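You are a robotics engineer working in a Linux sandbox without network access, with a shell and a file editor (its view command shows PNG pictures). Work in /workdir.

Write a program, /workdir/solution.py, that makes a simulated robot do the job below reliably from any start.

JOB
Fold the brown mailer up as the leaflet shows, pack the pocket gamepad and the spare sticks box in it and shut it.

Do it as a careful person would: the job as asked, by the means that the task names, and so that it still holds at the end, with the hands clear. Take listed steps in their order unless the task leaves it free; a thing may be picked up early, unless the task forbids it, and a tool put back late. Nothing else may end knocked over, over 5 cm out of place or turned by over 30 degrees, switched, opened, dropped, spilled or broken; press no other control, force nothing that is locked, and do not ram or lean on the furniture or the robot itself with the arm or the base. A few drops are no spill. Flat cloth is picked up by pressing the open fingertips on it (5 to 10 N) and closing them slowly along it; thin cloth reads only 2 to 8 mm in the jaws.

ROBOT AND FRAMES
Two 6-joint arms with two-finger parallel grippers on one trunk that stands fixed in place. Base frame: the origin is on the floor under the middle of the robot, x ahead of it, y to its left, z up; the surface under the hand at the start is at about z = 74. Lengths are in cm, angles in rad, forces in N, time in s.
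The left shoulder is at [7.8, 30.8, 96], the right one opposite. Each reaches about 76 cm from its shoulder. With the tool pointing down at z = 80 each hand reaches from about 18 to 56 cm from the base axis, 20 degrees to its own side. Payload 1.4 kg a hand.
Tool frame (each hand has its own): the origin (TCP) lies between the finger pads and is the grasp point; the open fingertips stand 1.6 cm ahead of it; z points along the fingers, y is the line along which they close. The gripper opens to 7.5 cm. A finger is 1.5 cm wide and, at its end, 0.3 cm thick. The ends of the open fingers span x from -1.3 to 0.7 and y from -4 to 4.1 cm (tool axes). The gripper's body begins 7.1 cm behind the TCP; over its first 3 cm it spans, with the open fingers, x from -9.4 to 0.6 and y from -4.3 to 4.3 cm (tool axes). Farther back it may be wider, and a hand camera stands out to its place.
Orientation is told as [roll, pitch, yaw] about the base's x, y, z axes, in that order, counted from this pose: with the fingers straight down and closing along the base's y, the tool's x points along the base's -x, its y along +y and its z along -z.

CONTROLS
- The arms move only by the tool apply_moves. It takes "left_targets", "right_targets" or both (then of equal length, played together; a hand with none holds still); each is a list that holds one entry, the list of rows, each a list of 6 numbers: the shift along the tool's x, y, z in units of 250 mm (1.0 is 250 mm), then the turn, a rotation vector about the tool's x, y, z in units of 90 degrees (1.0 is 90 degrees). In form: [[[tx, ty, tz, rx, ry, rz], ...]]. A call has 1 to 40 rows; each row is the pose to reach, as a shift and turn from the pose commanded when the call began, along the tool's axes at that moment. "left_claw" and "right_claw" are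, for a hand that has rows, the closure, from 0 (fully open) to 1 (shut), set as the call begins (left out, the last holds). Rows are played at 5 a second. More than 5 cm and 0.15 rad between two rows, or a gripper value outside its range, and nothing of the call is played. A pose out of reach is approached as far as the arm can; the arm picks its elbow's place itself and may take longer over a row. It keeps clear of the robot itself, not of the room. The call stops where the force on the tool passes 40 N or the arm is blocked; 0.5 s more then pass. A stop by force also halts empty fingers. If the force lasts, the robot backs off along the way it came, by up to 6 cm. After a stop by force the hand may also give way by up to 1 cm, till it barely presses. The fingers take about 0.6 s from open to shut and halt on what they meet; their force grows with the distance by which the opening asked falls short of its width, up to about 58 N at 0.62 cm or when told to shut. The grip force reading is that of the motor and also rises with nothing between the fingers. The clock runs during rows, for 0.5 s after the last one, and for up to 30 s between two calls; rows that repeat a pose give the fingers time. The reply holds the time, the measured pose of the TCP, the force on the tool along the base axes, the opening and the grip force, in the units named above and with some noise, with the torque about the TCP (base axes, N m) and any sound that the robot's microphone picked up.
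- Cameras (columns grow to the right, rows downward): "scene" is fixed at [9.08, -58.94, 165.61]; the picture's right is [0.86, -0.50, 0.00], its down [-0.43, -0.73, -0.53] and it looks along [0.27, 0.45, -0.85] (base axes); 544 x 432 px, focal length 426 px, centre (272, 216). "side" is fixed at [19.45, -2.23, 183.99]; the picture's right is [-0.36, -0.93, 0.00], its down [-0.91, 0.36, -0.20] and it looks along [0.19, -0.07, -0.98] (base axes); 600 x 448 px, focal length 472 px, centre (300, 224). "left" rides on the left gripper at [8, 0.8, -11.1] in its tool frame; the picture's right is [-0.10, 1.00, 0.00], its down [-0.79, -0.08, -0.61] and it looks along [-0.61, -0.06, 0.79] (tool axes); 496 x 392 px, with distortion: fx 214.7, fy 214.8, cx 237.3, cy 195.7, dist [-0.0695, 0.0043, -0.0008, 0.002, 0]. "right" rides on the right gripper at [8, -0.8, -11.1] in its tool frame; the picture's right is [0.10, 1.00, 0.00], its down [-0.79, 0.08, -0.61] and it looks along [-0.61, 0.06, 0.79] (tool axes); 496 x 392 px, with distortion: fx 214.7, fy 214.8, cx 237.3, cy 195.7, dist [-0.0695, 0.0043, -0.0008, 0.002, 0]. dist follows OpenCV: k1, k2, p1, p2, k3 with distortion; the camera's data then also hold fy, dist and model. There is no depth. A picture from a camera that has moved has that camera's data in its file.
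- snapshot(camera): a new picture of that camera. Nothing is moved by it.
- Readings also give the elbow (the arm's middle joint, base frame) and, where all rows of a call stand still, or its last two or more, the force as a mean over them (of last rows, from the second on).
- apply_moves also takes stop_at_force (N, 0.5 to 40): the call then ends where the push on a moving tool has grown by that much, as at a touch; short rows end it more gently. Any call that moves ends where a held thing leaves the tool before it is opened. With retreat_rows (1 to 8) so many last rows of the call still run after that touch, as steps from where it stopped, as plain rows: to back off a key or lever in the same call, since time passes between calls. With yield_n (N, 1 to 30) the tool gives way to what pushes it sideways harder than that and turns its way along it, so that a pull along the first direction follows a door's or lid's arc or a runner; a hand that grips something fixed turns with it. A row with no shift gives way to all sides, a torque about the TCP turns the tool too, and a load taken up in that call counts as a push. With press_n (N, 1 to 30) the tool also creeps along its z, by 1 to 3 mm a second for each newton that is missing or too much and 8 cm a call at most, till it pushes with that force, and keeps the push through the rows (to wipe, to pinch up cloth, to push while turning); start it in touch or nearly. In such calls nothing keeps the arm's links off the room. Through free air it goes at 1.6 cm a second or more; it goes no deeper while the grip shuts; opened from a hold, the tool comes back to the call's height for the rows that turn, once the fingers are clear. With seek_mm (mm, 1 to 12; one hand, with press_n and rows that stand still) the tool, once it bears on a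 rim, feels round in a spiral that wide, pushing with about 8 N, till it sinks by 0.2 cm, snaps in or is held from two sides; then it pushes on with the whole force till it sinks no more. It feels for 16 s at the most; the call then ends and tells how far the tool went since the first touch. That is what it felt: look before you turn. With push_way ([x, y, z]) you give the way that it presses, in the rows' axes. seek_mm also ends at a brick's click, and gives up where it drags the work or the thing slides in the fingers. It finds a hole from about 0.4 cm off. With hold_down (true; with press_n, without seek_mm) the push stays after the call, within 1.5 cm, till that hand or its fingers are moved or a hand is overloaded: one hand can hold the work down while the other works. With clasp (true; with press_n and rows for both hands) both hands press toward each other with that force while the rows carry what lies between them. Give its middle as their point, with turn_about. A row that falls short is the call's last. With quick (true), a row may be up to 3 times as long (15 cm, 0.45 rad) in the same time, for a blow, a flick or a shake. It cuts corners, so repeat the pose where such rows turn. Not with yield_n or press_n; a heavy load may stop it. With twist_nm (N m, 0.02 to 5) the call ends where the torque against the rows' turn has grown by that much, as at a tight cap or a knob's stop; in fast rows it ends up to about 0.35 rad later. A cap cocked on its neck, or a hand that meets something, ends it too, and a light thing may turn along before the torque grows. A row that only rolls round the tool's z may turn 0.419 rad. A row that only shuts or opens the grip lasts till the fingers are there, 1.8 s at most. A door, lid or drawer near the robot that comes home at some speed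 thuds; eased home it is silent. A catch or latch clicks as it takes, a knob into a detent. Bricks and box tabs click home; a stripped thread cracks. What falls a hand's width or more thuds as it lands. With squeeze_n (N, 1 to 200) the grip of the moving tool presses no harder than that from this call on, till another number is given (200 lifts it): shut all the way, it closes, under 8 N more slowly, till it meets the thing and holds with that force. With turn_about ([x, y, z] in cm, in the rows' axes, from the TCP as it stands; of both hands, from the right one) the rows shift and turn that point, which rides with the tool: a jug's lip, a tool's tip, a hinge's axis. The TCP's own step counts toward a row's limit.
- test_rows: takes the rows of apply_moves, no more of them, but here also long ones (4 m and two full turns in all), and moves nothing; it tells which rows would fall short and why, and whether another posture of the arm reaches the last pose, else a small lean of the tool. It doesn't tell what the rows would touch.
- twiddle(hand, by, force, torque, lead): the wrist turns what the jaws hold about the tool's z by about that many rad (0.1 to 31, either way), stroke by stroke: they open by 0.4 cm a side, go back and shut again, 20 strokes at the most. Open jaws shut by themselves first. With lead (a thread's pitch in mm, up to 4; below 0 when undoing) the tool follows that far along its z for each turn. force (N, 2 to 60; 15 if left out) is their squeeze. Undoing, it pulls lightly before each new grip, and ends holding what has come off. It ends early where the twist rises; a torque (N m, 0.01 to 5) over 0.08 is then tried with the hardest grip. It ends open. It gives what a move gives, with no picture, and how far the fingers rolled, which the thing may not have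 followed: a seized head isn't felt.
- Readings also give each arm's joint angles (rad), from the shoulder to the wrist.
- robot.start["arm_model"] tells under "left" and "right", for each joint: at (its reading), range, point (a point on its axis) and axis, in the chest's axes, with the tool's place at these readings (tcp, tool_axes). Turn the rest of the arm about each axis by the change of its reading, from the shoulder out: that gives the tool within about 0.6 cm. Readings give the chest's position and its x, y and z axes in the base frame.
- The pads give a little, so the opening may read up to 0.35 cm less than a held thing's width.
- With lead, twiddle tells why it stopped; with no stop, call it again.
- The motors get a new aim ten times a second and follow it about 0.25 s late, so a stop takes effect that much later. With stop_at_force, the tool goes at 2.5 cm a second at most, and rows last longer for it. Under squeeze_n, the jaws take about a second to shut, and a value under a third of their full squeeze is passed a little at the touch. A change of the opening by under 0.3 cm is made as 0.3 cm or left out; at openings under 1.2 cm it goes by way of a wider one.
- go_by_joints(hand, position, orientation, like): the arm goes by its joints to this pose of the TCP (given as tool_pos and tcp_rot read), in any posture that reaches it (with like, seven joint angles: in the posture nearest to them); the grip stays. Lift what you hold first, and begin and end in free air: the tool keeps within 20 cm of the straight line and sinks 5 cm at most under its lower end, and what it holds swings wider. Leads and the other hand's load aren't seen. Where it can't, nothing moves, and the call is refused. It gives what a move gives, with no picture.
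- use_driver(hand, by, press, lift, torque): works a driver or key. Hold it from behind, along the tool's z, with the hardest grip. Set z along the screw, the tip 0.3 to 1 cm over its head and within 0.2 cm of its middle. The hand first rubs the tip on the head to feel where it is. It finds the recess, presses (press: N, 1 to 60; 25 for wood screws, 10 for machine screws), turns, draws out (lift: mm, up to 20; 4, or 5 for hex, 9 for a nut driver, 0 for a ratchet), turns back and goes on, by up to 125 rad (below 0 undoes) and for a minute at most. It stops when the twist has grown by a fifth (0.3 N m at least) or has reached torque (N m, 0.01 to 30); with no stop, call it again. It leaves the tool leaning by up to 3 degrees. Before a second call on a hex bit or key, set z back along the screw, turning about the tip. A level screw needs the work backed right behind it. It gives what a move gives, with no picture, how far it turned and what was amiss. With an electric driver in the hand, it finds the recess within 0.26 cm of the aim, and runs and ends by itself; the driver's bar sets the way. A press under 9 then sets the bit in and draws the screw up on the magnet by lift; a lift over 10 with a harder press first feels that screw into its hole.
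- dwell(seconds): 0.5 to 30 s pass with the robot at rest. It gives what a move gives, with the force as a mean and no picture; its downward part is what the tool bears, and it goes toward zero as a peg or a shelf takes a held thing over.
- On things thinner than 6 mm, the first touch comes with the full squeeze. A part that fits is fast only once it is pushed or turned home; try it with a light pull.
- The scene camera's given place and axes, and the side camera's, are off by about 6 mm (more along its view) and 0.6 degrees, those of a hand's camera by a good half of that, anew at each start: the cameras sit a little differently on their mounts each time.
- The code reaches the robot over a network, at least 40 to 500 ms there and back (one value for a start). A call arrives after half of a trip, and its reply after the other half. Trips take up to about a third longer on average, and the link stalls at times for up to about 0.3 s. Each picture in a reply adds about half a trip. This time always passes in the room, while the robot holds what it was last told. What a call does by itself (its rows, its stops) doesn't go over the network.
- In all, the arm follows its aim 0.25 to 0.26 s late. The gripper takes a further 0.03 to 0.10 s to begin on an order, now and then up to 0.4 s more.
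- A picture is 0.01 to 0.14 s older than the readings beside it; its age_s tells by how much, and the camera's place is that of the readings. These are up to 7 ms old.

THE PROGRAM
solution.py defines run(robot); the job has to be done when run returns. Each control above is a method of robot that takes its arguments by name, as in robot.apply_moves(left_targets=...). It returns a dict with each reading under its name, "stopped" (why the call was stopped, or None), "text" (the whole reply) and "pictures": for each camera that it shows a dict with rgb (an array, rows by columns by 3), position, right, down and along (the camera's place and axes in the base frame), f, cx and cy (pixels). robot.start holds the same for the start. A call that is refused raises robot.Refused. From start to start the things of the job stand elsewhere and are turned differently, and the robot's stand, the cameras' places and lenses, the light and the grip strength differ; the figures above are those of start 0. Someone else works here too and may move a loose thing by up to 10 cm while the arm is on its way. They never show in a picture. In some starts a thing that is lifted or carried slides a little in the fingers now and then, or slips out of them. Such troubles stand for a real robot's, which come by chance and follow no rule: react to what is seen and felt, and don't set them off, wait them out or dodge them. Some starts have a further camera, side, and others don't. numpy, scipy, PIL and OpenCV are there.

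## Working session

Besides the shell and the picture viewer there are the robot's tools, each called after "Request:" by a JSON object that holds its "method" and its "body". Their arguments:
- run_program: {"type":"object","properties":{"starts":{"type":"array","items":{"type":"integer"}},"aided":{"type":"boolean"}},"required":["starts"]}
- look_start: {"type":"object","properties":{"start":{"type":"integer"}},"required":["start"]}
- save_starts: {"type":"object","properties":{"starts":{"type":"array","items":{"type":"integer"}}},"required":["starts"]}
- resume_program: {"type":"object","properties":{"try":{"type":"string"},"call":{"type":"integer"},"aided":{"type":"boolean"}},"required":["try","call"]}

Start 0 reads:
time_s: 0.0
left_tool_pos: [28.99, 41.6, 95.14]
left_tcp_rot: [0.003, 0.012, 0.003]
left_contact_force: [0.2, 0.5, -0.7]
left_torque: [0.01, -0.05, 0.03]
left_opening: 7.51
left_grip_force: 0.0
left_joint angles: [-0.396, 0.112, 0.0, 1.822, 1.216, 1.58, -0.393]
left_elbow: [10.6, 31.9, 122.2]
right_tool_pos: [27.62, -57.61, 95.57]
right_tcp_rot: [-0.016, -0.009, -0.002]
right_contact_force: [0.3, 0.2, 0.1]
right_torque: [-0.04, -0.01, -0.01]
right_opening: 7.51
right_grip_force: 0.1
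right_joint angles: [-0.813, 0.401, 0.0, 1.435, 1.288, 1.576, -0.812]
right_elbow: [14.51, -39.0, 120.29]
chest position: [-0.0, 0.02, 96.01]
chest axes: [[1.0, 0.0, 0.0], [0.0, 1.0, 0.0], [0.0, 0.0, 1.0]]
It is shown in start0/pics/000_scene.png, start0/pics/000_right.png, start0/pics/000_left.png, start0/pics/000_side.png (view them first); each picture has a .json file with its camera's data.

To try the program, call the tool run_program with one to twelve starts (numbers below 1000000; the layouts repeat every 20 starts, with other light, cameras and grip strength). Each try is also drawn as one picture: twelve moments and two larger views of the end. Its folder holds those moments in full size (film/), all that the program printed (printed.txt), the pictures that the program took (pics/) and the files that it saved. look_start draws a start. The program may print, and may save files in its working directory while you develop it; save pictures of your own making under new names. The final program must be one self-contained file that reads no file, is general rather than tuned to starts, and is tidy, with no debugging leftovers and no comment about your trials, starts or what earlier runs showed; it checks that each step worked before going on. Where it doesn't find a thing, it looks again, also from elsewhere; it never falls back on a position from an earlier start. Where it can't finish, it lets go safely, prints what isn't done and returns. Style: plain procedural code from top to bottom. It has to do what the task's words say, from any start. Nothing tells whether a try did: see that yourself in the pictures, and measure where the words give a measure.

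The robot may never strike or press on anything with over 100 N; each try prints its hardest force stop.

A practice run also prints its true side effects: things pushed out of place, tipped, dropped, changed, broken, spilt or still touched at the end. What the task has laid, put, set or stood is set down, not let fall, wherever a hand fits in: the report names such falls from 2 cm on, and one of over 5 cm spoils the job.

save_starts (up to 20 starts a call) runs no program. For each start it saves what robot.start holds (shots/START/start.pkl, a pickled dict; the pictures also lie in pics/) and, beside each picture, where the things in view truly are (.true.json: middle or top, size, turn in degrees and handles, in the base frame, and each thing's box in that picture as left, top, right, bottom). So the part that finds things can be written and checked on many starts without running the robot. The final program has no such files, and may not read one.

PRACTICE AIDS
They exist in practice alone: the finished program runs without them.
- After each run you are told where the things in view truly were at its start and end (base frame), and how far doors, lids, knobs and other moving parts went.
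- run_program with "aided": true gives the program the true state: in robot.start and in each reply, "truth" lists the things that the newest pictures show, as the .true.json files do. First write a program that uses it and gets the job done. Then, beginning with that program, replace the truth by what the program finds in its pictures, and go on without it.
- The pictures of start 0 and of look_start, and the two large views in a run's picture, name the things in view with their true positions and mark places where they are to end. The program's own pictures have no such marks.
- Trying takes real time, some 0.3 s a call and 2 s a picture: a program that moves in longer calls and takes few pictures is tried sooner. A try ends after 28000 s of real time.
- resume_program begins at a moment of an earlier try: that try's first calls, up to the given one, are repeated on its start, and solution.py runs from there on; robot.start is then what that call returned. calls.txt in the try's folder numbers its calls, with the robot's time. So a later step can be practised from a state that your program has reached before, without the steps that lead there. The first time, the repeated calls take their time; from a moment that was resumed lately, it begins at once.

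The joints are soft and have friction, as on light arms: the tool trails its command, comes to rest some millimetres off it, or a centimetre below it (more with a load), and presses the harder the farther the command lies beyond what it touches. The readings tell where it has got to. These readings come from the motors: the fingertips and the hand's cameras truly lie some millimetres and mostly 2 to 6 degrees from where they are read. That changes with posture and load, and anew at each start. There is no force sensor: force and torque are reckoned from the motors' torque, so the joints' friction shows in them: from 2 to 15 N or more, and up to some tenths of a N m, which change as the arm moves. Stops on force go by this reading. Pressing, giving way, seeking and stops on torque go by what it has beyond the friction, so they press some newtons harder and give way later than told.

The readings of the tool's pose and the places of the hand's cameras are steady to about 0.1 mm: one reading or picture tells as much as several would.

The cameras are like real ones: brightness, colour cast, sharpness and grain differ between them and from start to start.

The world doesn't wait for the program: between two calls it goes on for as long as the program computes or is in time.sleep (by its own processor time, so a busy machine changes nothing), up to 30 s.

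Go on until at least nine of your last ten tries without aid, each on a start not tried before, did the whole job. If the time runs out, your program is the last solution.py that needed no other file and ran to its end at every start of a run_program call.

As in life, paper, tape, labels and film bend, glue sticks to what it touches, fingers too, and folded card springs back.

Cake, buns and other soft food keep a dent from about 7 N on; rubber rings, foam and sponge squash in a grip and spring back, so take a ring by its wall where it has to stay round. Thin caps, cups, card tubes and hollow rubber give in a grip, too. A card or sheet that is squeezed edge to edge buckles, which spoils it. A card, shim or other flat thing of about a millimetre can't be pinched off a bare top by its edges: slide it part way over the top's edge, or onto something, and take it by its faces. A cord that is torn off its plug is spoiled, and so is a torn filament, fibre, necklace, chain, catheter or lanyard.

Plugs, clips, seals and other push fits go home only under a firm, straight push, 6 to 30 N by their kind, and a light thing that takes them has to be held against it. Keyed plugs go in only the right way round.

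```bash
cd /workdir; ls -laR . | head -50; cat start0/pics/*.json; nproc; free -g
```

```text
.:
total 16
drwxr-xr-x  4 agent agent 4096 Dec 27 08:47 .
drwxr-xr-x 22 root  root  4096 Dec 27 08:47 ..
drwxr-xr-x  2 agent agent 4096 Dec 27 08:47 pics
drwxr-xr-x  3 agent agent 4096 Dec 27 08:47 start0

./pics:
total 8
drwxr-xr-x 2 agent agent 4096 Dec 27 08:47 .
drwxr-xr-x 4 agent agent 4096 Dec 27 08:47 ..

./start0:
total 12
drwxr-xr-x 3 agent agent 4096 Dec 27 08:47 .
drwxr-xr-x 4 agent agent 4096 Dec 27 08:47 ..
drwxr-xr-x 2 agent agent 4096 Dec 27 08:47 pics

./start0/pics:
total 1264
drwxr-xr-x 2 agent agent   4096 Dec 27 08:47 .
drwxr-xr-x 3 agent agent   4096 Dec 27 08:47 ..
-rw-r--r-- 1 agent agent    275 Jan  1  1970 000_left.json
-rw-r--r-- 1 agent agent 263927 Jan  1  1970 000_left.png
-rw-r--r-- 1 agent agent    275 Jan  1  1970 000_right.json
-rw-r--r-- 1 agent agent 243211 Jan  1  1970 000_right.png
-rw-r--r-- 1 agent agent    196 Jan  1  1970 000_scene.json
-rw-r--r-- 1 agent agent 354246 Jan  1  1970 000_scene.png
-rw-r--r-- 1 agent agent    196 Jan  1  1970 000_side.json
-rw-r--r-- 1 agent agent 399939 Jan  1  1970 000_side.png
{"position": [21.06, 42.19, 106.31], "right": [0.0941, 0.9955, 0.0018], "down": [0.7952, -0.0763, 0.6015], "along": [0.5989, -0.0552, -0.7988], "f": 214.7, "cx": 237.3, "cy": 195.7, "fy": 214.8, "dist": [-0.0695, 0.0043, -0.0008, 0.002, 0], "model": "radial", "age_s": 0.033}{"position": [19.52, -58.19, 106.51], "right": [-0.0959, 0.9953, -0.0175], "down": [0.7824, 0.0862, 0.6168], "along": [0.6153, 0.0455, -0.787], "f": 214.7, "cx": 237.3, "cy": 195.7, "fy": 214.8, "dist": [-0.0695, 0.0043, -0.0008, 0.002, 0], "model": "radial", "age_s": 0.018}{"position": [9.08, -58.94, 165.61], "right": [0.8633, -0.5047, 0.0], "down": [-0.4294, -0.7345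, -0.5256], "along": [0.2653, 0.4537, -0.8508], "f": 425.9, "cx": 272.0, "cy": 216.0, "age_s": 0.071}{"position": [19.45, -2.23, 183.99], "right": [-0.3631, -0.9318, 0.0], "down": [-0.9126, 0.3556, -0.2015], "along": [0.1877, -0.0732, -0.9795], "f": 472.0, "cx": 300.0, "cy": 224.0, "age_s": 0.11}2
               total        used        free      shared  buff/cache   available
Mem:               3           0           3           0           0           3
Swap:              0           0           0
```

View /workdir/start0/pics/000_scene.png

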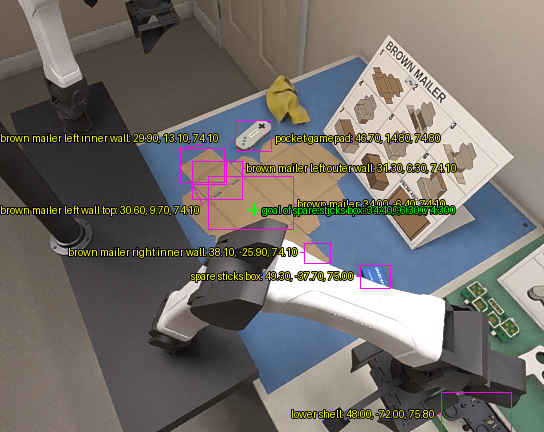

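View /workdir/start0/pics/000_side.png

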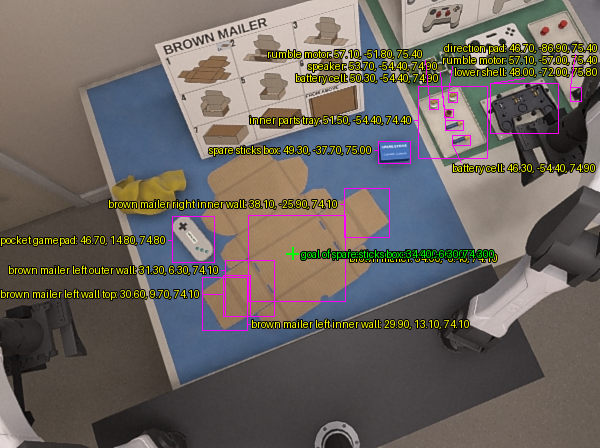

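View /workdir/start0/pics/000_left.png

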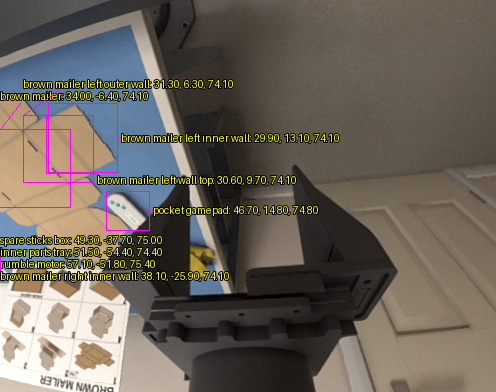

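View /workdir/start0/pics/000_right.png

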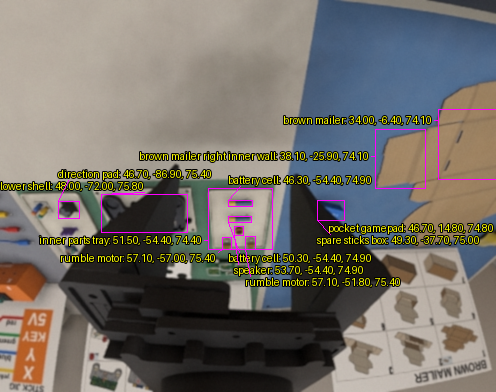

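Request:
{"method": "save_starts", "body": {"starts": [0,1,2,3,4,5,6,7,8,9,10,11,12,13,14,15,16,17,18,19]}}

```text
shots/0: start.pkl, pics/000_scene.true.json, pics/000_right.true.json, pics/000_left.true.json, pics/000_side.true.json
shots/1: start.pkl, pics/000_scene.true.json, pics/000_right.true.json, pics/000_left.true.json, pics/000_side.true.json
shots/2: start.pkl, pics/000_scene.true.json, pics/000_right.true.json, pics/000_left.true.json, pics/000_side.true.json
shots/3: start.pkl, pics/000_scene.true.json, pics/000_right.true.json, pics/000_left.true.json, pics/000_side.true.json
shots/4: start.pkl, pics/000_scene.true.json, pics/000_right.true.json, pics/000_left.true.json, pics/000_side.true.json
shots/5: start.pkl, pics/000_scene.true.json, pics/000_right.true.json, pics/000_left.true.json, pics/000_side.true.json
shots/6: start.pkl, pics/000_scene.true.json, pics/000_right.true.json, pics/000_left.true.json, pics/000_side.true.json
shots/7: start.pkl, pics/000_scene.true.json, pics/000_right.true.json, pics/000_left.true.json, pics/000_side.true.json
shots/8: start.pkl, pics/000_scene.true.json, pics/000_right.true.json, pics/000_left.true.json, pics/000_side.true.json
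shots/9: start.pkl, pics/000_scene.true.json, pics/000_right.true.json, pics/000_left.true.json, pics/000_side.true.json
shots/10: start.pkl, pics/000_scene.true.json, pics/000_right.true.json, pics/000_left.true.json, pics/000_side.true.json
shots/11: start.pkl, pics/000_scene.true.json, pics/000_right.true.json, pics/000_left.true.json, pics/000_side.true.json
shots/12: start.pkl, pics/000_scene.true.json, pics/000_right.true.json, pics/000_left.true.json, pics/000_side.true.json
shots/13: start.pkl, pics/000_scene.true.json, pics/000_right.true.json, pics/000_left.true.json, pics/000_side.true.json
shots/14: start.pkl, pics/000_scene.true.json, pics/000_right.true.json, pics/000_left.true.json, pics/000_side.true.json
shots/15: start.pkl, pics/000_scene.true.json, pics/000_right.true.json, pics/000_left.true.json, pics/000_side.true.json
shots/16: start.pkl, pics/000_scene.true.json, pics/000_right.true.json, pics/000_left.true.json, pics/000_side.true.json
shots/17: start.pkl, pics/000_scene.true.json, pics/000_right.true.json, pics/000_left.true.json, pics/000_side.true.json
shots/18: start.pkl, pics/000_scene.true.json, pics/000_right.true.json, pics/000_left.true.json, pics/000_side.true.json
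shots/19: start.pkl, pics/000_scene.true.json, pics/000_right.true.json, pics/000_left.true.json, pics/000_side.true.json
```

```bash
cd /workdir; ls shots/0 shots/0/pics; cat shots/0/pics/000_side.true.json; echo; python3 -c "
import pickle
d=pickle.load(open('shots/0/start.pkl','rb'))
for k,v in d.items():
    if k=='pictures':
        for c,p in v.items(): print(c,{a:(b if a!='rgb' else b.shape) for a,b in p.items()})
    else: print(k,repr(v))
"; python3 -V; pip list 2>/dev/null
```

```text
shots/0:
pics
start.pkl

shots/0/pics:
000_left.json
000_left.png
000_left.true.json
000_right.json
000_right.png
000_right.true.json
000_scene.json
000_scene.png
000_scene.true.json
000_side.json
000_side.png
000_side.true.json
{"time_s": 0.0, "things": [{"name": "brown mailer", "centre": [34.0, -6.4, 74.1], "size": [19.6, 11.3, 0.3], "yaw": -78.0, "tilt": 0, "foot_top_z": [74.0, 74.3], "box": [248, 215, 345, 301]}, {"name": "pocket gamepad", "centre": [46.7, 14.8, 74.8], "size": [12.0, 5.0, 1.7], "yaw": -161.0, "tilt": 0, "foot_top_z": [74.0, 75.7], "box": [172, 216, 214, 262]}, {"name": "brown mailer inside", "top": [34.4, -6.3, 74.3], "size": [15.2, 8.6], "yaw": -78.0}, {"name": "spare sticks box", "centre": [49.3, -37.7, 75.0], "size": [7.0, 4.5, 2.0], "yaw": -107.0, "tilt": 0, "foot_top_z": [74.0, 76.0], "box": [378, 141, 410, 163]}, {"name": "battery cell", "centre": [46.3, -54.4, 74.9], "size": [4.4, 1.0, 1.0], "yaw": -90.0, "tilt": 0, "foot_top_z": [74.4, 75.4], "box": [452, 135, 470, 145]}, {"name": "battery cell", "centre": [50.3, -54.4, 74.9], "size": [4.4, 1.0, 1.0], "yaw": -90.0, "tilt": 0, "foot_top_z": [74.4, 75.4], "box": [445, 120, 463, 130]}, {"name": "inner parts tray", "centre": [51.5, -54.4, 74.4], "size": [11.6, 16.4, 0.9], "yaw": -90.0, "tilt": 0, "foot_top_z":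 [74.0, 74.9], "box": [418, 86, 487, 158]}, {"name": "lower shell", "centre": [48.0, -72.0, 75.8], "size": [15.3, 8.9, 2.0], "yaw": -90.0, "tilt": 0, "foot_top_z": [74.8, 76.8], "box": [490, 83, 558, 133]}, {"name": "speaker", "centre": [53.7, -54.4, 74.9], "size": [1.8, 1.8, 1.0], "yaw": -90.0, "tilt": 0, "foot_top_z": [74.4, 75.4], "box": [444, 109, 453, 117]}, {"name": "brown mailer left inner wall", "centre": [29.9, 13.1, 74.1], "handles": [[29.4, 15.3, 74.1]], "moves": "turns", "axis": [0.98, 0.21, 0.0], "pivot": [30.5, 10.0, 74.1], "now": 0.0, "shut_open": [90.0, 0.0], "box": [202, 277, 247, 330]}, {"name": "rumble motor", "centre": [57.1, -57.0, 75.4], "size": [2.0, 2.0, 2.0], "yaw": -90.0, "tilt": 0, "foot_top_z": [74.4, 76.4], "box": [448, 92, 457, 102]}, {"name": "rumble motor", "centre": [57.1, -51.8, 75.4], "size": [2.0, 2.0, 2.0], "yaw": -90.0, "tilt": 0, "foot_top_z": [74.4, 76.4], "box": [429, 99, 438, 109]}, {"name": "brown mailer left wall top", "centre": [30.6, 9.7, 74.1], "moves": "turns", "axis": [0.98, 0.21, 0.0], "pivot": [30.7, 9.4, 74.1], "now": 0.0, "shut_open": [90.0, 0.0], "box": [223, 275, 250, 316]}, {"name": "brown mailer right inner wall", "centre": [38.1, -25.9, 74.1], "handles": [[38.5, -28.2, 74.1]], "moves": "turns", "axis": [-0.98, -0.21, 0.0], "pivot": [37.4, -22.9, 74.1], "now": 0.0, "shut_open": [90.0, 0.0], "box": [344, 188, 389, 237]}, {"name": "brown mailer left outer wall", "centre": [31.3, 6.3, 74.1], "moves": "turns", "axis": [0.98, 0.21, 0.0], "pivot": [32.0, 3.2, 74.1], "now": -0.0, "shut_open": [90.0, 0.0], "box": [225, 260, 274, 316]}, {"name": "direction pad", "centre": [46.7, -86.9, 75.4], "size": [2.6, 2.6, 2.1], "yaw": -90.0, "tilt": 0, "foot_top_z": [74.4, 76.5], "box": [570, 87, 581, 101]}]}
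stopped None
text 'time_s: 0.0\nleft_tool_pos: [28.99, 41.6, 95.14]\nleft_tcp_rot: [0.003, 0.012, 0.003]\nleft_contact_force: [0.2, 0.5, -0.7]\nleft_torque: [0.01, -0.05, 0.03]\nleft_opening: 7.51\nleft_grip_force: 0.0\nleft_joint angles: [-0.396, 0.112, 0.0, 1.822, 1.216, 1.58, -0.393]\nleft_elbow: [10.6, 31.9, 122.2]\nright_tool_pos: [27.62, -57.61, 95.57]\nright_tcp_rot: [-0.016, -0.009, -0.002]\nright_contact_force: [0.3, 0.2, 0.1]\nright_torque: [-0.04, -0.01, -0.01]\nright_opening: 7.51\nright_grip_force: 0.1\nright_joint angles: [-0.813, 0.401, 0.0, 1.435, 1.288, 1.576, -0.812]\nright_elbow: [14.51, -39.0, 120.29]\nchest position: [-0.0, 0.02, 96.01]\nchest axes: [[1.0, 0.0, 0.0], [0.0, 1.0, 0.0], [0.0, 0.0, 1.0]]'
time_s 0.0
left_tool_pos [28.99, 41.6, 95.14]
left_tcp_rot [0.003, 0.012, 0.003]
left_contact_force [0.2, 0.5, -0.7]
left_torque [0.01, -0.05, 0.03]
left_opening 7.51
left_grip_force 0.0
left_joint angles [-0.396, 0.112, 0.0, 1.822, 1.216, 1.58, -0.393]
left_elbow [10.6, 31.9, 122.2]
right_tool_pos [27.62, -57.61, 95.57]
right_tcp_rot [-0.016, -0.009, -0.002]
right_contact_force [0.3, 0.2, 0.1]
right_torque [-0.04, -0.01, -0.01]
right_opening 7.51
right_grip_force 0.1
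right_joint angles [-0.813, 0.401, 0.0, 1.435, 1.288, 1.576, -0.812]
right_elbow [14.51, -39.0, 120.29]
chest position [-0.0, 0.02, 96.01]
chest axes [[1.0, 0.0, 0.0], [0.0, 1.0, 0.0], [0.0, 0.0, 1.0]]
scene {'position': array([  9.08, -58.94, 165.61]), 'right': array([ 0.8633, -0.5047,  0.    ]), 'down': array([-0.4294, -0.7345, -0.5256]), 'along': array([ 0.2653,  0.4537, -0.8508]), 'f': 425.9, 'cx': 272.0, 'cy': 216.0, 'age_s': 0.071, 'rgb': (432, 544, 3)}
right {'position': array([ 19.52, -58.19, 106.51]), 'right': array([-0.0959,  0.9953, -0.0175]), 'down': array([0.7824, 0.0862, 0.6168]), 'along': array([ 0.6153,  0.0455, -0.787 ]), 'f': 214.7, 'cx': 237.3, 'cy': 195.7, 'fy': 214.8, 'dist': array([-0.0695,  0.0043, -0.0008,  0.002 ,  0.    ]), 'model': 'radial', 'age_s': 0.018, 'rgb': (392, 496, 3)}
left {'position': array([ 21.06,  42.19, 106.31]), 'right': array([0.0941, 0.9955, 0.0018]), 'down': array([ 0.7952, -0.0763,  0.6015]), 'along': array([ 0.5989, -0.0552, -0.7988]), 'f': 214.7, 'cx': 237.3, 'cy': 195.7, 'fy': 214.8, 'dist': array([-0.0695,  0.0043, -0.0008,  0.002 ,  0.    ]), 'model': 'radial', 'age_s': 0.033, 'rgb': (392, 496, 3)}
side {'position': array([ 19.45,  -2.23, 183.99]), 'right': array([-0.3631, -0.9318,  0.    ]), 'down': array([-0.9126,  0.3556, -0.2015]), 'along': array([ 0.1877, -0.0732, -0.9795]), 'f': 472.0, 'cx': 300.0, 'cy': 224.0, 'age_s': 0.11, 'rgb': (448, 600, 3)}
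arm_model {'left': {'at': [-0.39567, 0.11205, 0.0, 1.823, 1.21684, 1.57935, -0.39235], 'range': [[-2.58309, 3.01942], [-1.53589, 2.05949], [0.0, 0.0], [0.03491, 3.05433], [-1.53589, 1.53589], [0.03491, 3.10669], [-2.05949, 2.05949]], 'point': [[6.0, 30.0, -4.09], [7.85, 30.77, 0.0], [7.85, 30.77, 0.0], [10.57, 31.91, 26.23], [33.67, 41.55, 23.11], [37.24, 43.05, 15.68], [33.55, 41.54, 12.19]], 'axis': [[0.0, 0.0, -1.0], [-0.3855, 0.9227, 0.0], [0.0, 0.0, 0.0], [-0.3855, 0.9227, 0.0], [-0.3855, 0.9227, 0.0], [0.9227, 0.3855, -0.0101], [0.0126, -0.0039, 0.9999]], 'slides': [False, False, False, False, False, False, False], 'tcp': [28.99, 41.58, -0.86], 'tool_axes': [[-0.9999, -0.0033, 0.0126], [-0.0032, 1.0, 0.004], [-0.0126, 0.0039, -0.9999]]}, 'right': {'at': [-0.8135, 0.40212, 0.0, 1.43518, 1.28753, 1.57533, -0.81175], 'range': [[-2.58309, 3.01942], [-1.53589, 2.05949], [0.0, 0.0], [0.03491, 3.05433], [-1.53589, 1.53589], [0.03491, 3.10669], [-2.05949, 2.05949]], 'point': [[6.0, -30.0, -4.09], [7.38, -31.45, 0.0], [7.38, -31.45, 0.0], [14.47, -38.96, 24.29], [31.8, -57.28, 23.63], [34.59, -60.24, 16.3], [31.91, -57.43, 12.7]], 'axis': [[0.0, 0.0, 1.0], [0.7267, 0.687, 0.0], [0.0, 0.0, 0.0], [0.7267, 0.687, 0.0], [0.7267, 0.687, 0.0], [-0.6869, 0.7266, -0.0168], [0.0083, -0.0153, -0.9999]], 'slides': [False, False, False, False, False, False, False], 'tcp': [27.62, -57.62, -0.43], 'tool_axes': [[-1.0, 0.0016, -0.0083], [0.0017, 0.9999, -0.0152], [0.0083, -0.0153, -0.9999]]}}
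Python 3.13.15
```

```bash
cd /workdir; mkdir -p t; python3 -c "
import pickle,cv2,numpy as np,json
for s in range(20):
    d=pickle.load(open(f'shots/{s}/start.pkl','rb'))
    T={}
    for c in d['pictures']:
        for t in json.load(open(f'shots/{s}/pics/000_{c}.true.json'))['things']: T[t['name']]=t
    print(s,list(d['pictures']),d['left_tool_pos'],d['right_tool_pos'],d['chest position'])
    for n,t in T.items():
        if any(k in n for k in ['mailer','gamepad','spare']) and 'wall' not in n: print('   ',n,t.get('centre',t.get('top')),t.get('size'),t.get('yaw'))
    print('     others:',[n for n in T if not any(k in n for k in ['mailer','gamepad','spare'])])
d=pickle.load(open(f'shots/0/start.pkl','rb'))
im=d['pictures']['side']['rgb'][:,:,::-1]
cv2.imwrite('t/a.png',cv2.resize(im[0:350,140:440],None,fx=4,fy=4,interpolation=cv2.INTER_CUBIC))
im=d['pictures']['scene']['rgb'][:,:,::-1]
cv2.imwrite('t/b.png',cv2.resize(im[20:280,310:530],None,fx=5,fy=5,interpolation=cv2.INTER_CUBIC))
"
```

```text
0 ['scene', 'right', 'left', 'side'] [28.99, 41.6, 95.14] [27.62, -57.61, 95.57] [-0.0, 0.02, 96.01]
    brown mailer [34.0, -6.4, 74.1] [19.6, 11.3, 0.3] -78.0
    pocket gamepad [46.7, 14.8, 74.8] [12.0, 5.0, 1.7] -161.0
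    brown mailer inside [34.4, -6.3, 74.3] [15.2, 8.6] -78.0
    spare sticks box [49.3, -37.7, 75.0] [7.0, 4.5, 2.0] -107.0
     others: ['battery cell', 'inner parts tray', 'lower shell', 'speaker', 'rumble motor', 'direction pad']
1 ['scene', 'right', 'left', 'side'] [27.09, 45.26, 95.13] [31.53, -54.31, 95.3] [0.02, 0.01, 96.0]
    brown mailer [38.1, -2.0, 74.1] [19.6, 11.3, 0.3] -115.0
    pocket gamepad [49.6, 25.4, 74.8] [12.0, 5.0, 1.7] -104.0
    brown mailer inside [38.4, -2.2, 74.3] [15.2, 8.6] -115.0
    spare sticks box [53.9, -32.0, 75.0] [7.0, 4.5, 2.0] -121.0
    brown mailer left front ear [35.4, 12.5, 74.1] None None
     others: ['battery cell', 'inner parts tray', 'lower shell', 'speaker', 'rumble motor', 'direction pad']
2 ['scene', 'right', 'left', 'side'] [29.53, 26.21, 97.35] [27.47, -1.94, 95.33] [0.0, -0.01, 96.0]
    brown mailer [27.3, 9.7, 74.1] [19.6, 11.3, 0.3] -103.0
    pocket gamepad [41.6, 34.6, 74.8] [12.0, 5.0, 1.7] 82.0
    brown mailer inside [27.6, 9.6, 74.3] [15.2, 8.6] -103.0
    spare sticks box [40.7, -21.1, 75.0] [7.0, 4.5, 2.0] -69.0
    brown mailer right back ear [33.1, -3.9, 74.1] None None
    brown mailer right front ear [16.2, -0.1, 74.1] None None
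    brown mailer left front ear [21.4, 23.3, 74.1] None None
    brown mailer right lid wing [41.9, -4.8, 74.1] None None
    brown mailer left back ear [38.3, 19.5, 74.1] None None
     others: []
3 ['scene', 'right', 'left', 'side'] [31.63, 11.39, 98.38] [31.47, -54.15, 95.43] [0.01, -0.01, 96.01]
    brown mailer [32.8, -2.6, 74.1] [19.6, 11.3, 0.3] -99.0
    pocket gamepad [52.0, 27.9, 74.8] [12.0, 5.0, 1.7] 0.0
    brown mailer inside [33.2, -2.6, 74.3] [15.2, 8.6] -99.0
    spare sticks box [52.6, -31.2, 75.0] [7.0, 4.5, 2.0] -73.0
    brown mailer left front ear [26.2, 10.7, 74.1] None None
    brown mailer left back ear [43.3, 7.9, 74.1] None None
    brown mailer left lid wing [51.8, 5.5, 74.1] None None
     others: ['battery cell', 'lower shell', 'inner parts tray']
4 ['scene', 'right', 'left', 'side'] [28.88, 16.61, 99.49] [36.74, -46.52, 95.26] [-0.0, 0.01, 96.0]
    brown mailer [36.6, 8.2, 74.1] [19.6, 11.3, 0.3] -95.0
    pocket gamepad [54.1, 38.7, 74.8] [12.0, 5.0, 1.7] 122.0
    brown mailer inside [36.9, 8.1, 74.3] [15.2, 8.6] -95.0
    spare sticks box [49.7, -18.0, 75.0] [7.0, 4.5, 2.0] -78.0
    brown mailer left front ear [29.0, 20.9, 74.1] None None
    brown mailer left back ear [46.2, 19.4, 74.1] None None
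     others: ['battery cell', 'lower shell', 'inner parts tray', 'speaker']
5 ['scene', 'right', 'left', 'side'] [27.45, 44.31, 99.64] [24.82, -48.2, 100.31] [0.01, -0.01, 96.0]
    brown mailer [34.6, -3.9, 74.1] [19.6, 11.3, 0.3] -81.0
    pocket gamepad [52.9, 24.1, 74.8] [12.0, 5.0, 1.7] 139.0
    brown mailer inside [35.0, -3.8, 74.3] [15.2, 8.6] -81.0
    spare sticks box [51.3, -30.2, 75.0] [7.0, 4.5, 2.0] -90.0
    brown mailer right front ear [27.8, -17.0, 74.1] None None
     others: ['battery cell', 'inner parts tray', 'lower shell', 'speaker']
6 ['scene', 'right', 'left', 'side'] [27.42, 45.06, 98.85] [31.53, -54.28, 95.37] [0.01, -0.01, 96.0]
    brown mailer [35.6, -0.5, 74.1] [19.6, 11.3, 0.3] -103.0
    pocket gamepad [49.4, 23.7, 74.8] [12.0, 5.0, 1.7] -87.0
    brown mailer inside [36.0, -0.6, 74.3] [15.2, 8.6] -103.0
    spare sticks box [54.7, -34.4, 75.0] [7.0, 4.5, 2.0] -104.0
    brown mailer left front ear [29.8, 13.2, 74.1] None None
     others: ['battery cell', 'lower shell', 'inner parts tray', 'speaker', 'rumble motor', 'direction pad']
7 ['scene', 'right', 'left', 'side'] [36.22, 16.29, 95.36] [32.57, -7.29, 95.37] [0.01, -0.01, 96.01]
    brown mailer [24.5, 4.5, 74.1] [19.6, 11.3, 0.3] -97.0
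    pocket gamepad [39.0, 28.8, 74.8] [12.0, 5.0, 1.7] -94.0
    brown mailer inside [24.9, 4.5, 74.3] [15.2, 8.6] -97.0
    spare sticks box [42.5, -26.8, 75.0] [7.0, 4.5, 2.0] -122.0
    brown mailer right back ear [31.7, -8.4, 74.1] None None
    brown mailer left back ear [34.5, 15.5, 74.1] None None
    brown mailer left lid wing [43.1, 13.5, 74.1] None None
    brown mailer right lid wing [40.6, -8.4, 74.1] None None
    brown mailer lid [41.8, 2.6, 74.1] None None
     others: []
8 ['scene', 'right', 'left', 'side'] [29.23, 41.63, 95.16] [22.09, -50.25, 101.99] [-0.01, -0.0, 96.01]
    brown mailer [30.5, -8.3, 74.1] [19.6, 11.3, 0.3] -78.0
    pocket gamepad [45.3, 20.2, 74.8] [12.0, 5.0, 1.7] 141.0
    brown mailer inside [30.9, -8.3, 74.3] [15.2, 8.6] -78.0
    spare sticks box [45.1, -37.2, 75.0] [7.0, 4.5, 2.0] -70.0
    brown mailer right front ear [24.6, -21.9, 74.1] None None
    brown mailer left back ear [36.4, 5.2, 74.1] None None
     others: ['battery cell', 'inner parts tray', 'speaker', 'duster']
9 ['scene', 'right', 'left', 'side'] [32.68, 6.99, 95.55] [30.95, -55.12, 95.49] [-0.0, 0.01, 95.99]
    brown mailer [33.0, -2.5, 74.1] [19.6, 11.3, 0.3] -67.0
    pocket gamepad [54.3, 24.2, 74.8] [12.0, 5.0, 1.7] 72.0
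    brown mailer inside [33.3, -2.4, 74.3] [15.2, 8.6] -67.0
    spare sticks box [53.6, -34.3, 75.0] [7.0, 4.5, 2.0] -108.0
    brown mailer left back ear [36.3, 11.9, 74.1] None None
    brown mailer left front ear [20.3, 5.2, 74.1] None None
    brown mailer left lid wing [44.8, 14.4, 74.1] None None
    brown mailer lid [49.0, 4.2, 74.1] None None
    brown mailer right back ear [45.6, -10.2, 74.1] None None
     others: ['battery cell']
10 ['scene', 'right', 'left', 'side'] [18.47, 52.52, 102.74] [30.88, -37.88, 95.0] [0.01, -0.0, 96.01]
    brown mailer [34.0, 16.7, 74.1] [19.6, 11.3, 0.3] -83.0
    pocket gamepad [45.3, 39.8, 74.8] [12.0, 5.0, 1.7] -54.0
    brown mailer inside [34.4, 16.8, 74.3] [15.2, 8.6] -83.0
    spare sticks box [47.5, -12.3, 75.0] [7.0, 4.5, 2.0] -97.0
    brown mailer left front ear [24.0, 27.6, 74.1] None None
     others: ['battery cell', 'inner parts tray', 'lower shell', 'speaker', 'rumble motor', 'direction pad']
11 ['scene', 'right', 'left', 'side'] [28.82, 42.83, 95.1] [28.7, -56.94, 95.38] [-0.02, 0.02, 95.99]
    brown mailer [29.2, -4.8, 74.1] [19.6, 11.3, 0.3] -117.0
    pocket gamepad [46.8, 22.1, 74.8] [12.0, 5.0, 1.7] 4.0
    brown mailer inside [29.5, -5.0, 74.3] [15.2, 8.6] -117.0
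    spare sticks box [45.8, -38.5, 75.0] [7.0, 4.5, 2.0] -86.0
    brown mailer left front ear [26.9, 9.8, 74.1] None None
     others: ['battery cell', 'inner parts tray', 'lower shell', 'speaker', 'rumble motor', 'direction pad']
12 ['scene', 'right', 'left', 'side'] [36.13, 16.6, 95.31] [35.85, -17.22, 95.31] [-0.0, 0.01, 95.99]
    brown mailer [32.8, -0.5, 74.1] [19.6, 11.3, 0.3] -87.0
    pocket gamepad [43.8, 21.8, 74.8] [12.0, 5.0, 1.7] -158.0
    brown mailer inside [33.2, -0.5, 74.3] [15.2, 8.6] -87.0
    spare sticks box [45.4, -32.0, 75.0] [7.0, 4.5, 2.0] -119.0
    brown mailer left back ear [40.9, 11.8, 74.1] None None
    brown mailer right back ear [41.9, -12.1, 74.1] None None
    brown mailer right front ear [24.6, -12.9, 74.1] None None
    brown mailer left front ear [23.6, 11.1, 74.1] None None
    brown mailer left lid wing [49.8, 11.3, 74.1] None None
    brown mailer right lid wing [50.7, -10.8, 74.1] None None
     others: []
13 ['scene', 'right', 'left', 'side'] [25.05, 47.81, 98.84] [27.52, -44.65, 101.6] [-0.01, -0.02, 96.0]
    brown mailer [40.9, 4.9, 74.1] [19.6, 11.3, 0.3] -94.0
    pocket gamepad [54.0, 25.6, 74.8] [12.0, 5.0, 1.7] 118.0
    brown mailer inside [41.3, 4.9, 74.3] [15.2, 8.6] -94.0
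    spare sticks box [54.8, -21.9, 75.0] [7.0, 4.5, 2.0] -82.0
    brown mailer left front ear [33.2, 17.5, 74.1] None None
     others: ['battery cell', 'inner parts tray', 'lower shell', 'speaker']
14 ['scene', 'right', 'left', 'side'] [29.76, 55.79, 95.44] [27.98, -43.83, 95.13] [-0.01, 0.0, 95.98]
    brown mailer [32.4, 6.5, 74.1] [19.6, 11.3, 0.3] -100.0
    pocket gamepad [48.9, 26.4, 74.8] [12.0, 5.0, 1.7] -73.0
    brown mailer inside [32.8, 6.5, 74.3] [15.2, 8.6] -100.0
    spare sticks box [49.4, -21.7, 75.0] [7.0, 4.5, 2.0] -83.0
    brown mailer left front ear [25.8, 19.8, 74.1] None None
     others: ['battery cell', 'inner parts tray', 'speaker', 'lower shell', 'rumble motor']
15 ['scene', 'right', 'left', 'side'] [32.61, 8.65, 95.29] [37.58, -20.7, 95.32] [0.01, 0.01, 96.0]
    brown mailer [28.4, -1.4, 74.1] [19.6, 11.3, 0.3] -58.0
    pocket gamepad [43.1, 25.2, 74.8] [12.0, 5.0, 1.7] -94.0
    brown mailer inside [28.7, -1.2, 74.3] [15.2, 8.6] -58.0
    spare sticks box [43.7, -27.6, 75.0] [7.0, 4.5, 2.0] -105.0
    brown mailer left back ear [29.4, 13.3, 74.1] None None
    brown mailer left lid wing [37.4, 17.1, 74.1] None None
    brown mailer lid [43.2, 7.7, 74.1] None None
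    brown mailer right front ear [27.3, -16.2, 74.1] None None
    brown mailer right back ear [42.0, -7.1, 74.1] None None
     others: []
16 ['scene', 'right', 'left', 'side'] [22.26, 50.32, 100.4] [29.03, -41.68, 97.48] [-0.01, -0.01, 96.01]
    brown mailer [42.1, 11.4, 74.1] [19.6, 11.3, 0.3] -109.0
    pocket gamepad [57.1, 39.0, 74.8] [12.0, 5.0, 1.7] -34.0
    brown mailer inside [42.5, 11.3, 74.3] [15.2, 8.6] -109.0
    spare sticks box [58.4, -20.0, 75.0] [7.0, 4.5, 2.0] -87.0
    brown mailer left front ear [37.9, 25.6, 74.1] None None
     others: ['battery cell', 'inner parts tray', 'lower shell', 'speaker', 'rumble motor']
17 ['scene', 'right', 'left', 'side'] [36.64, 34.63, 95.3] [30.09, -39.28, 95.11] [0.01, -0.01, 95.99]
    brown mailer [28.5, 13.4, 74.1] [19.6, 11.3, 0.3] -89.0
    pocket gamepad [48.2, 31.8, 74.8] [12.0, 5.0, 1.7] 142.0
    brown mailer inside [28.9, 13.4, 74.3] [15.2, 8.6] -89.0
    spare sticks box [47.9, -12.1, 75.0] [7.0, 4.5, 2.0] -92.0
    brown mailer left back ear [37.0, 25.6, 74.1] None None
    brown mailer left lid wing [45.8, 24.7, 74.1] None None
    brown mailer left front ear [19.7, 25.3, 74.1] None None
    brown mailer lid [46.0, 13.7, 74.1] None None
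     others: ['battery cell', 'lower shell', 'inner parts tray']
18 ['scene', 'right', 'left', 'side'] [31.87, 53.89, 95.48] [31.45, -9.35, 95.46] [-0.0, 0.01, 96.0]
    brown mailer [28.4, 1.3, 74.1] [19.6, 11.3, 0.3] -125.0
    pocket gamepad [43.6, 31.4, 74.8] [12.0, 5.0, 1.7] -162.0
    brown mailer inside [28.8, 1.1, 74.3] [15.2, 8.6] -125.0
    spare sticks box [47.0, -27.1, 75.0] [7.0, 4.5, 2.0] -96.0
    brown mailer right back ear [28.6, -13.5, 74.1] None None
    brown mailer right lid wing [36.4, -17.8, 74.1] None None
    brown mailer lid [42.7, -8.7, 74.1] None None
    brown mailer right front ear [14.4, -3.5, 74.1] None None
    brown mailer left back ear [42.4, 6.1, 74.1] None None
    brown mailer tuck flap [49.5, -13.5, 74.1] None None
    brown mailer left lid wing [49.1, 0.3, 74.1] None None
     others: []
19 ['scene', 'right', 'left', 'side'] [28.39, 57.38, 95.46] [28.63, -42.59, 95.0] [-0.0, -0.0, 96.01]
    brown mailer [33.3, 7.1, 74.1] [19.6, 11.3, 0.3] -84.0
    pocket gamepad [50.5, 32.4, 74.8] [12.0, 5.0, 1.7] -11.0
    brown mailer inside [33.7, 7.1, 74.3] [15.2, 8.6] -84.0
    spare sticks box [51.0, -17.7, 75.0] [7.0, 4.5, 2.0] -86.0
    brown mailer right front ear [25.9, -5.7, 74.1] None None
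     others: ['battery cell', 'inner parts tray', 'lower shell', 'speaker', 'rumble motor']
```

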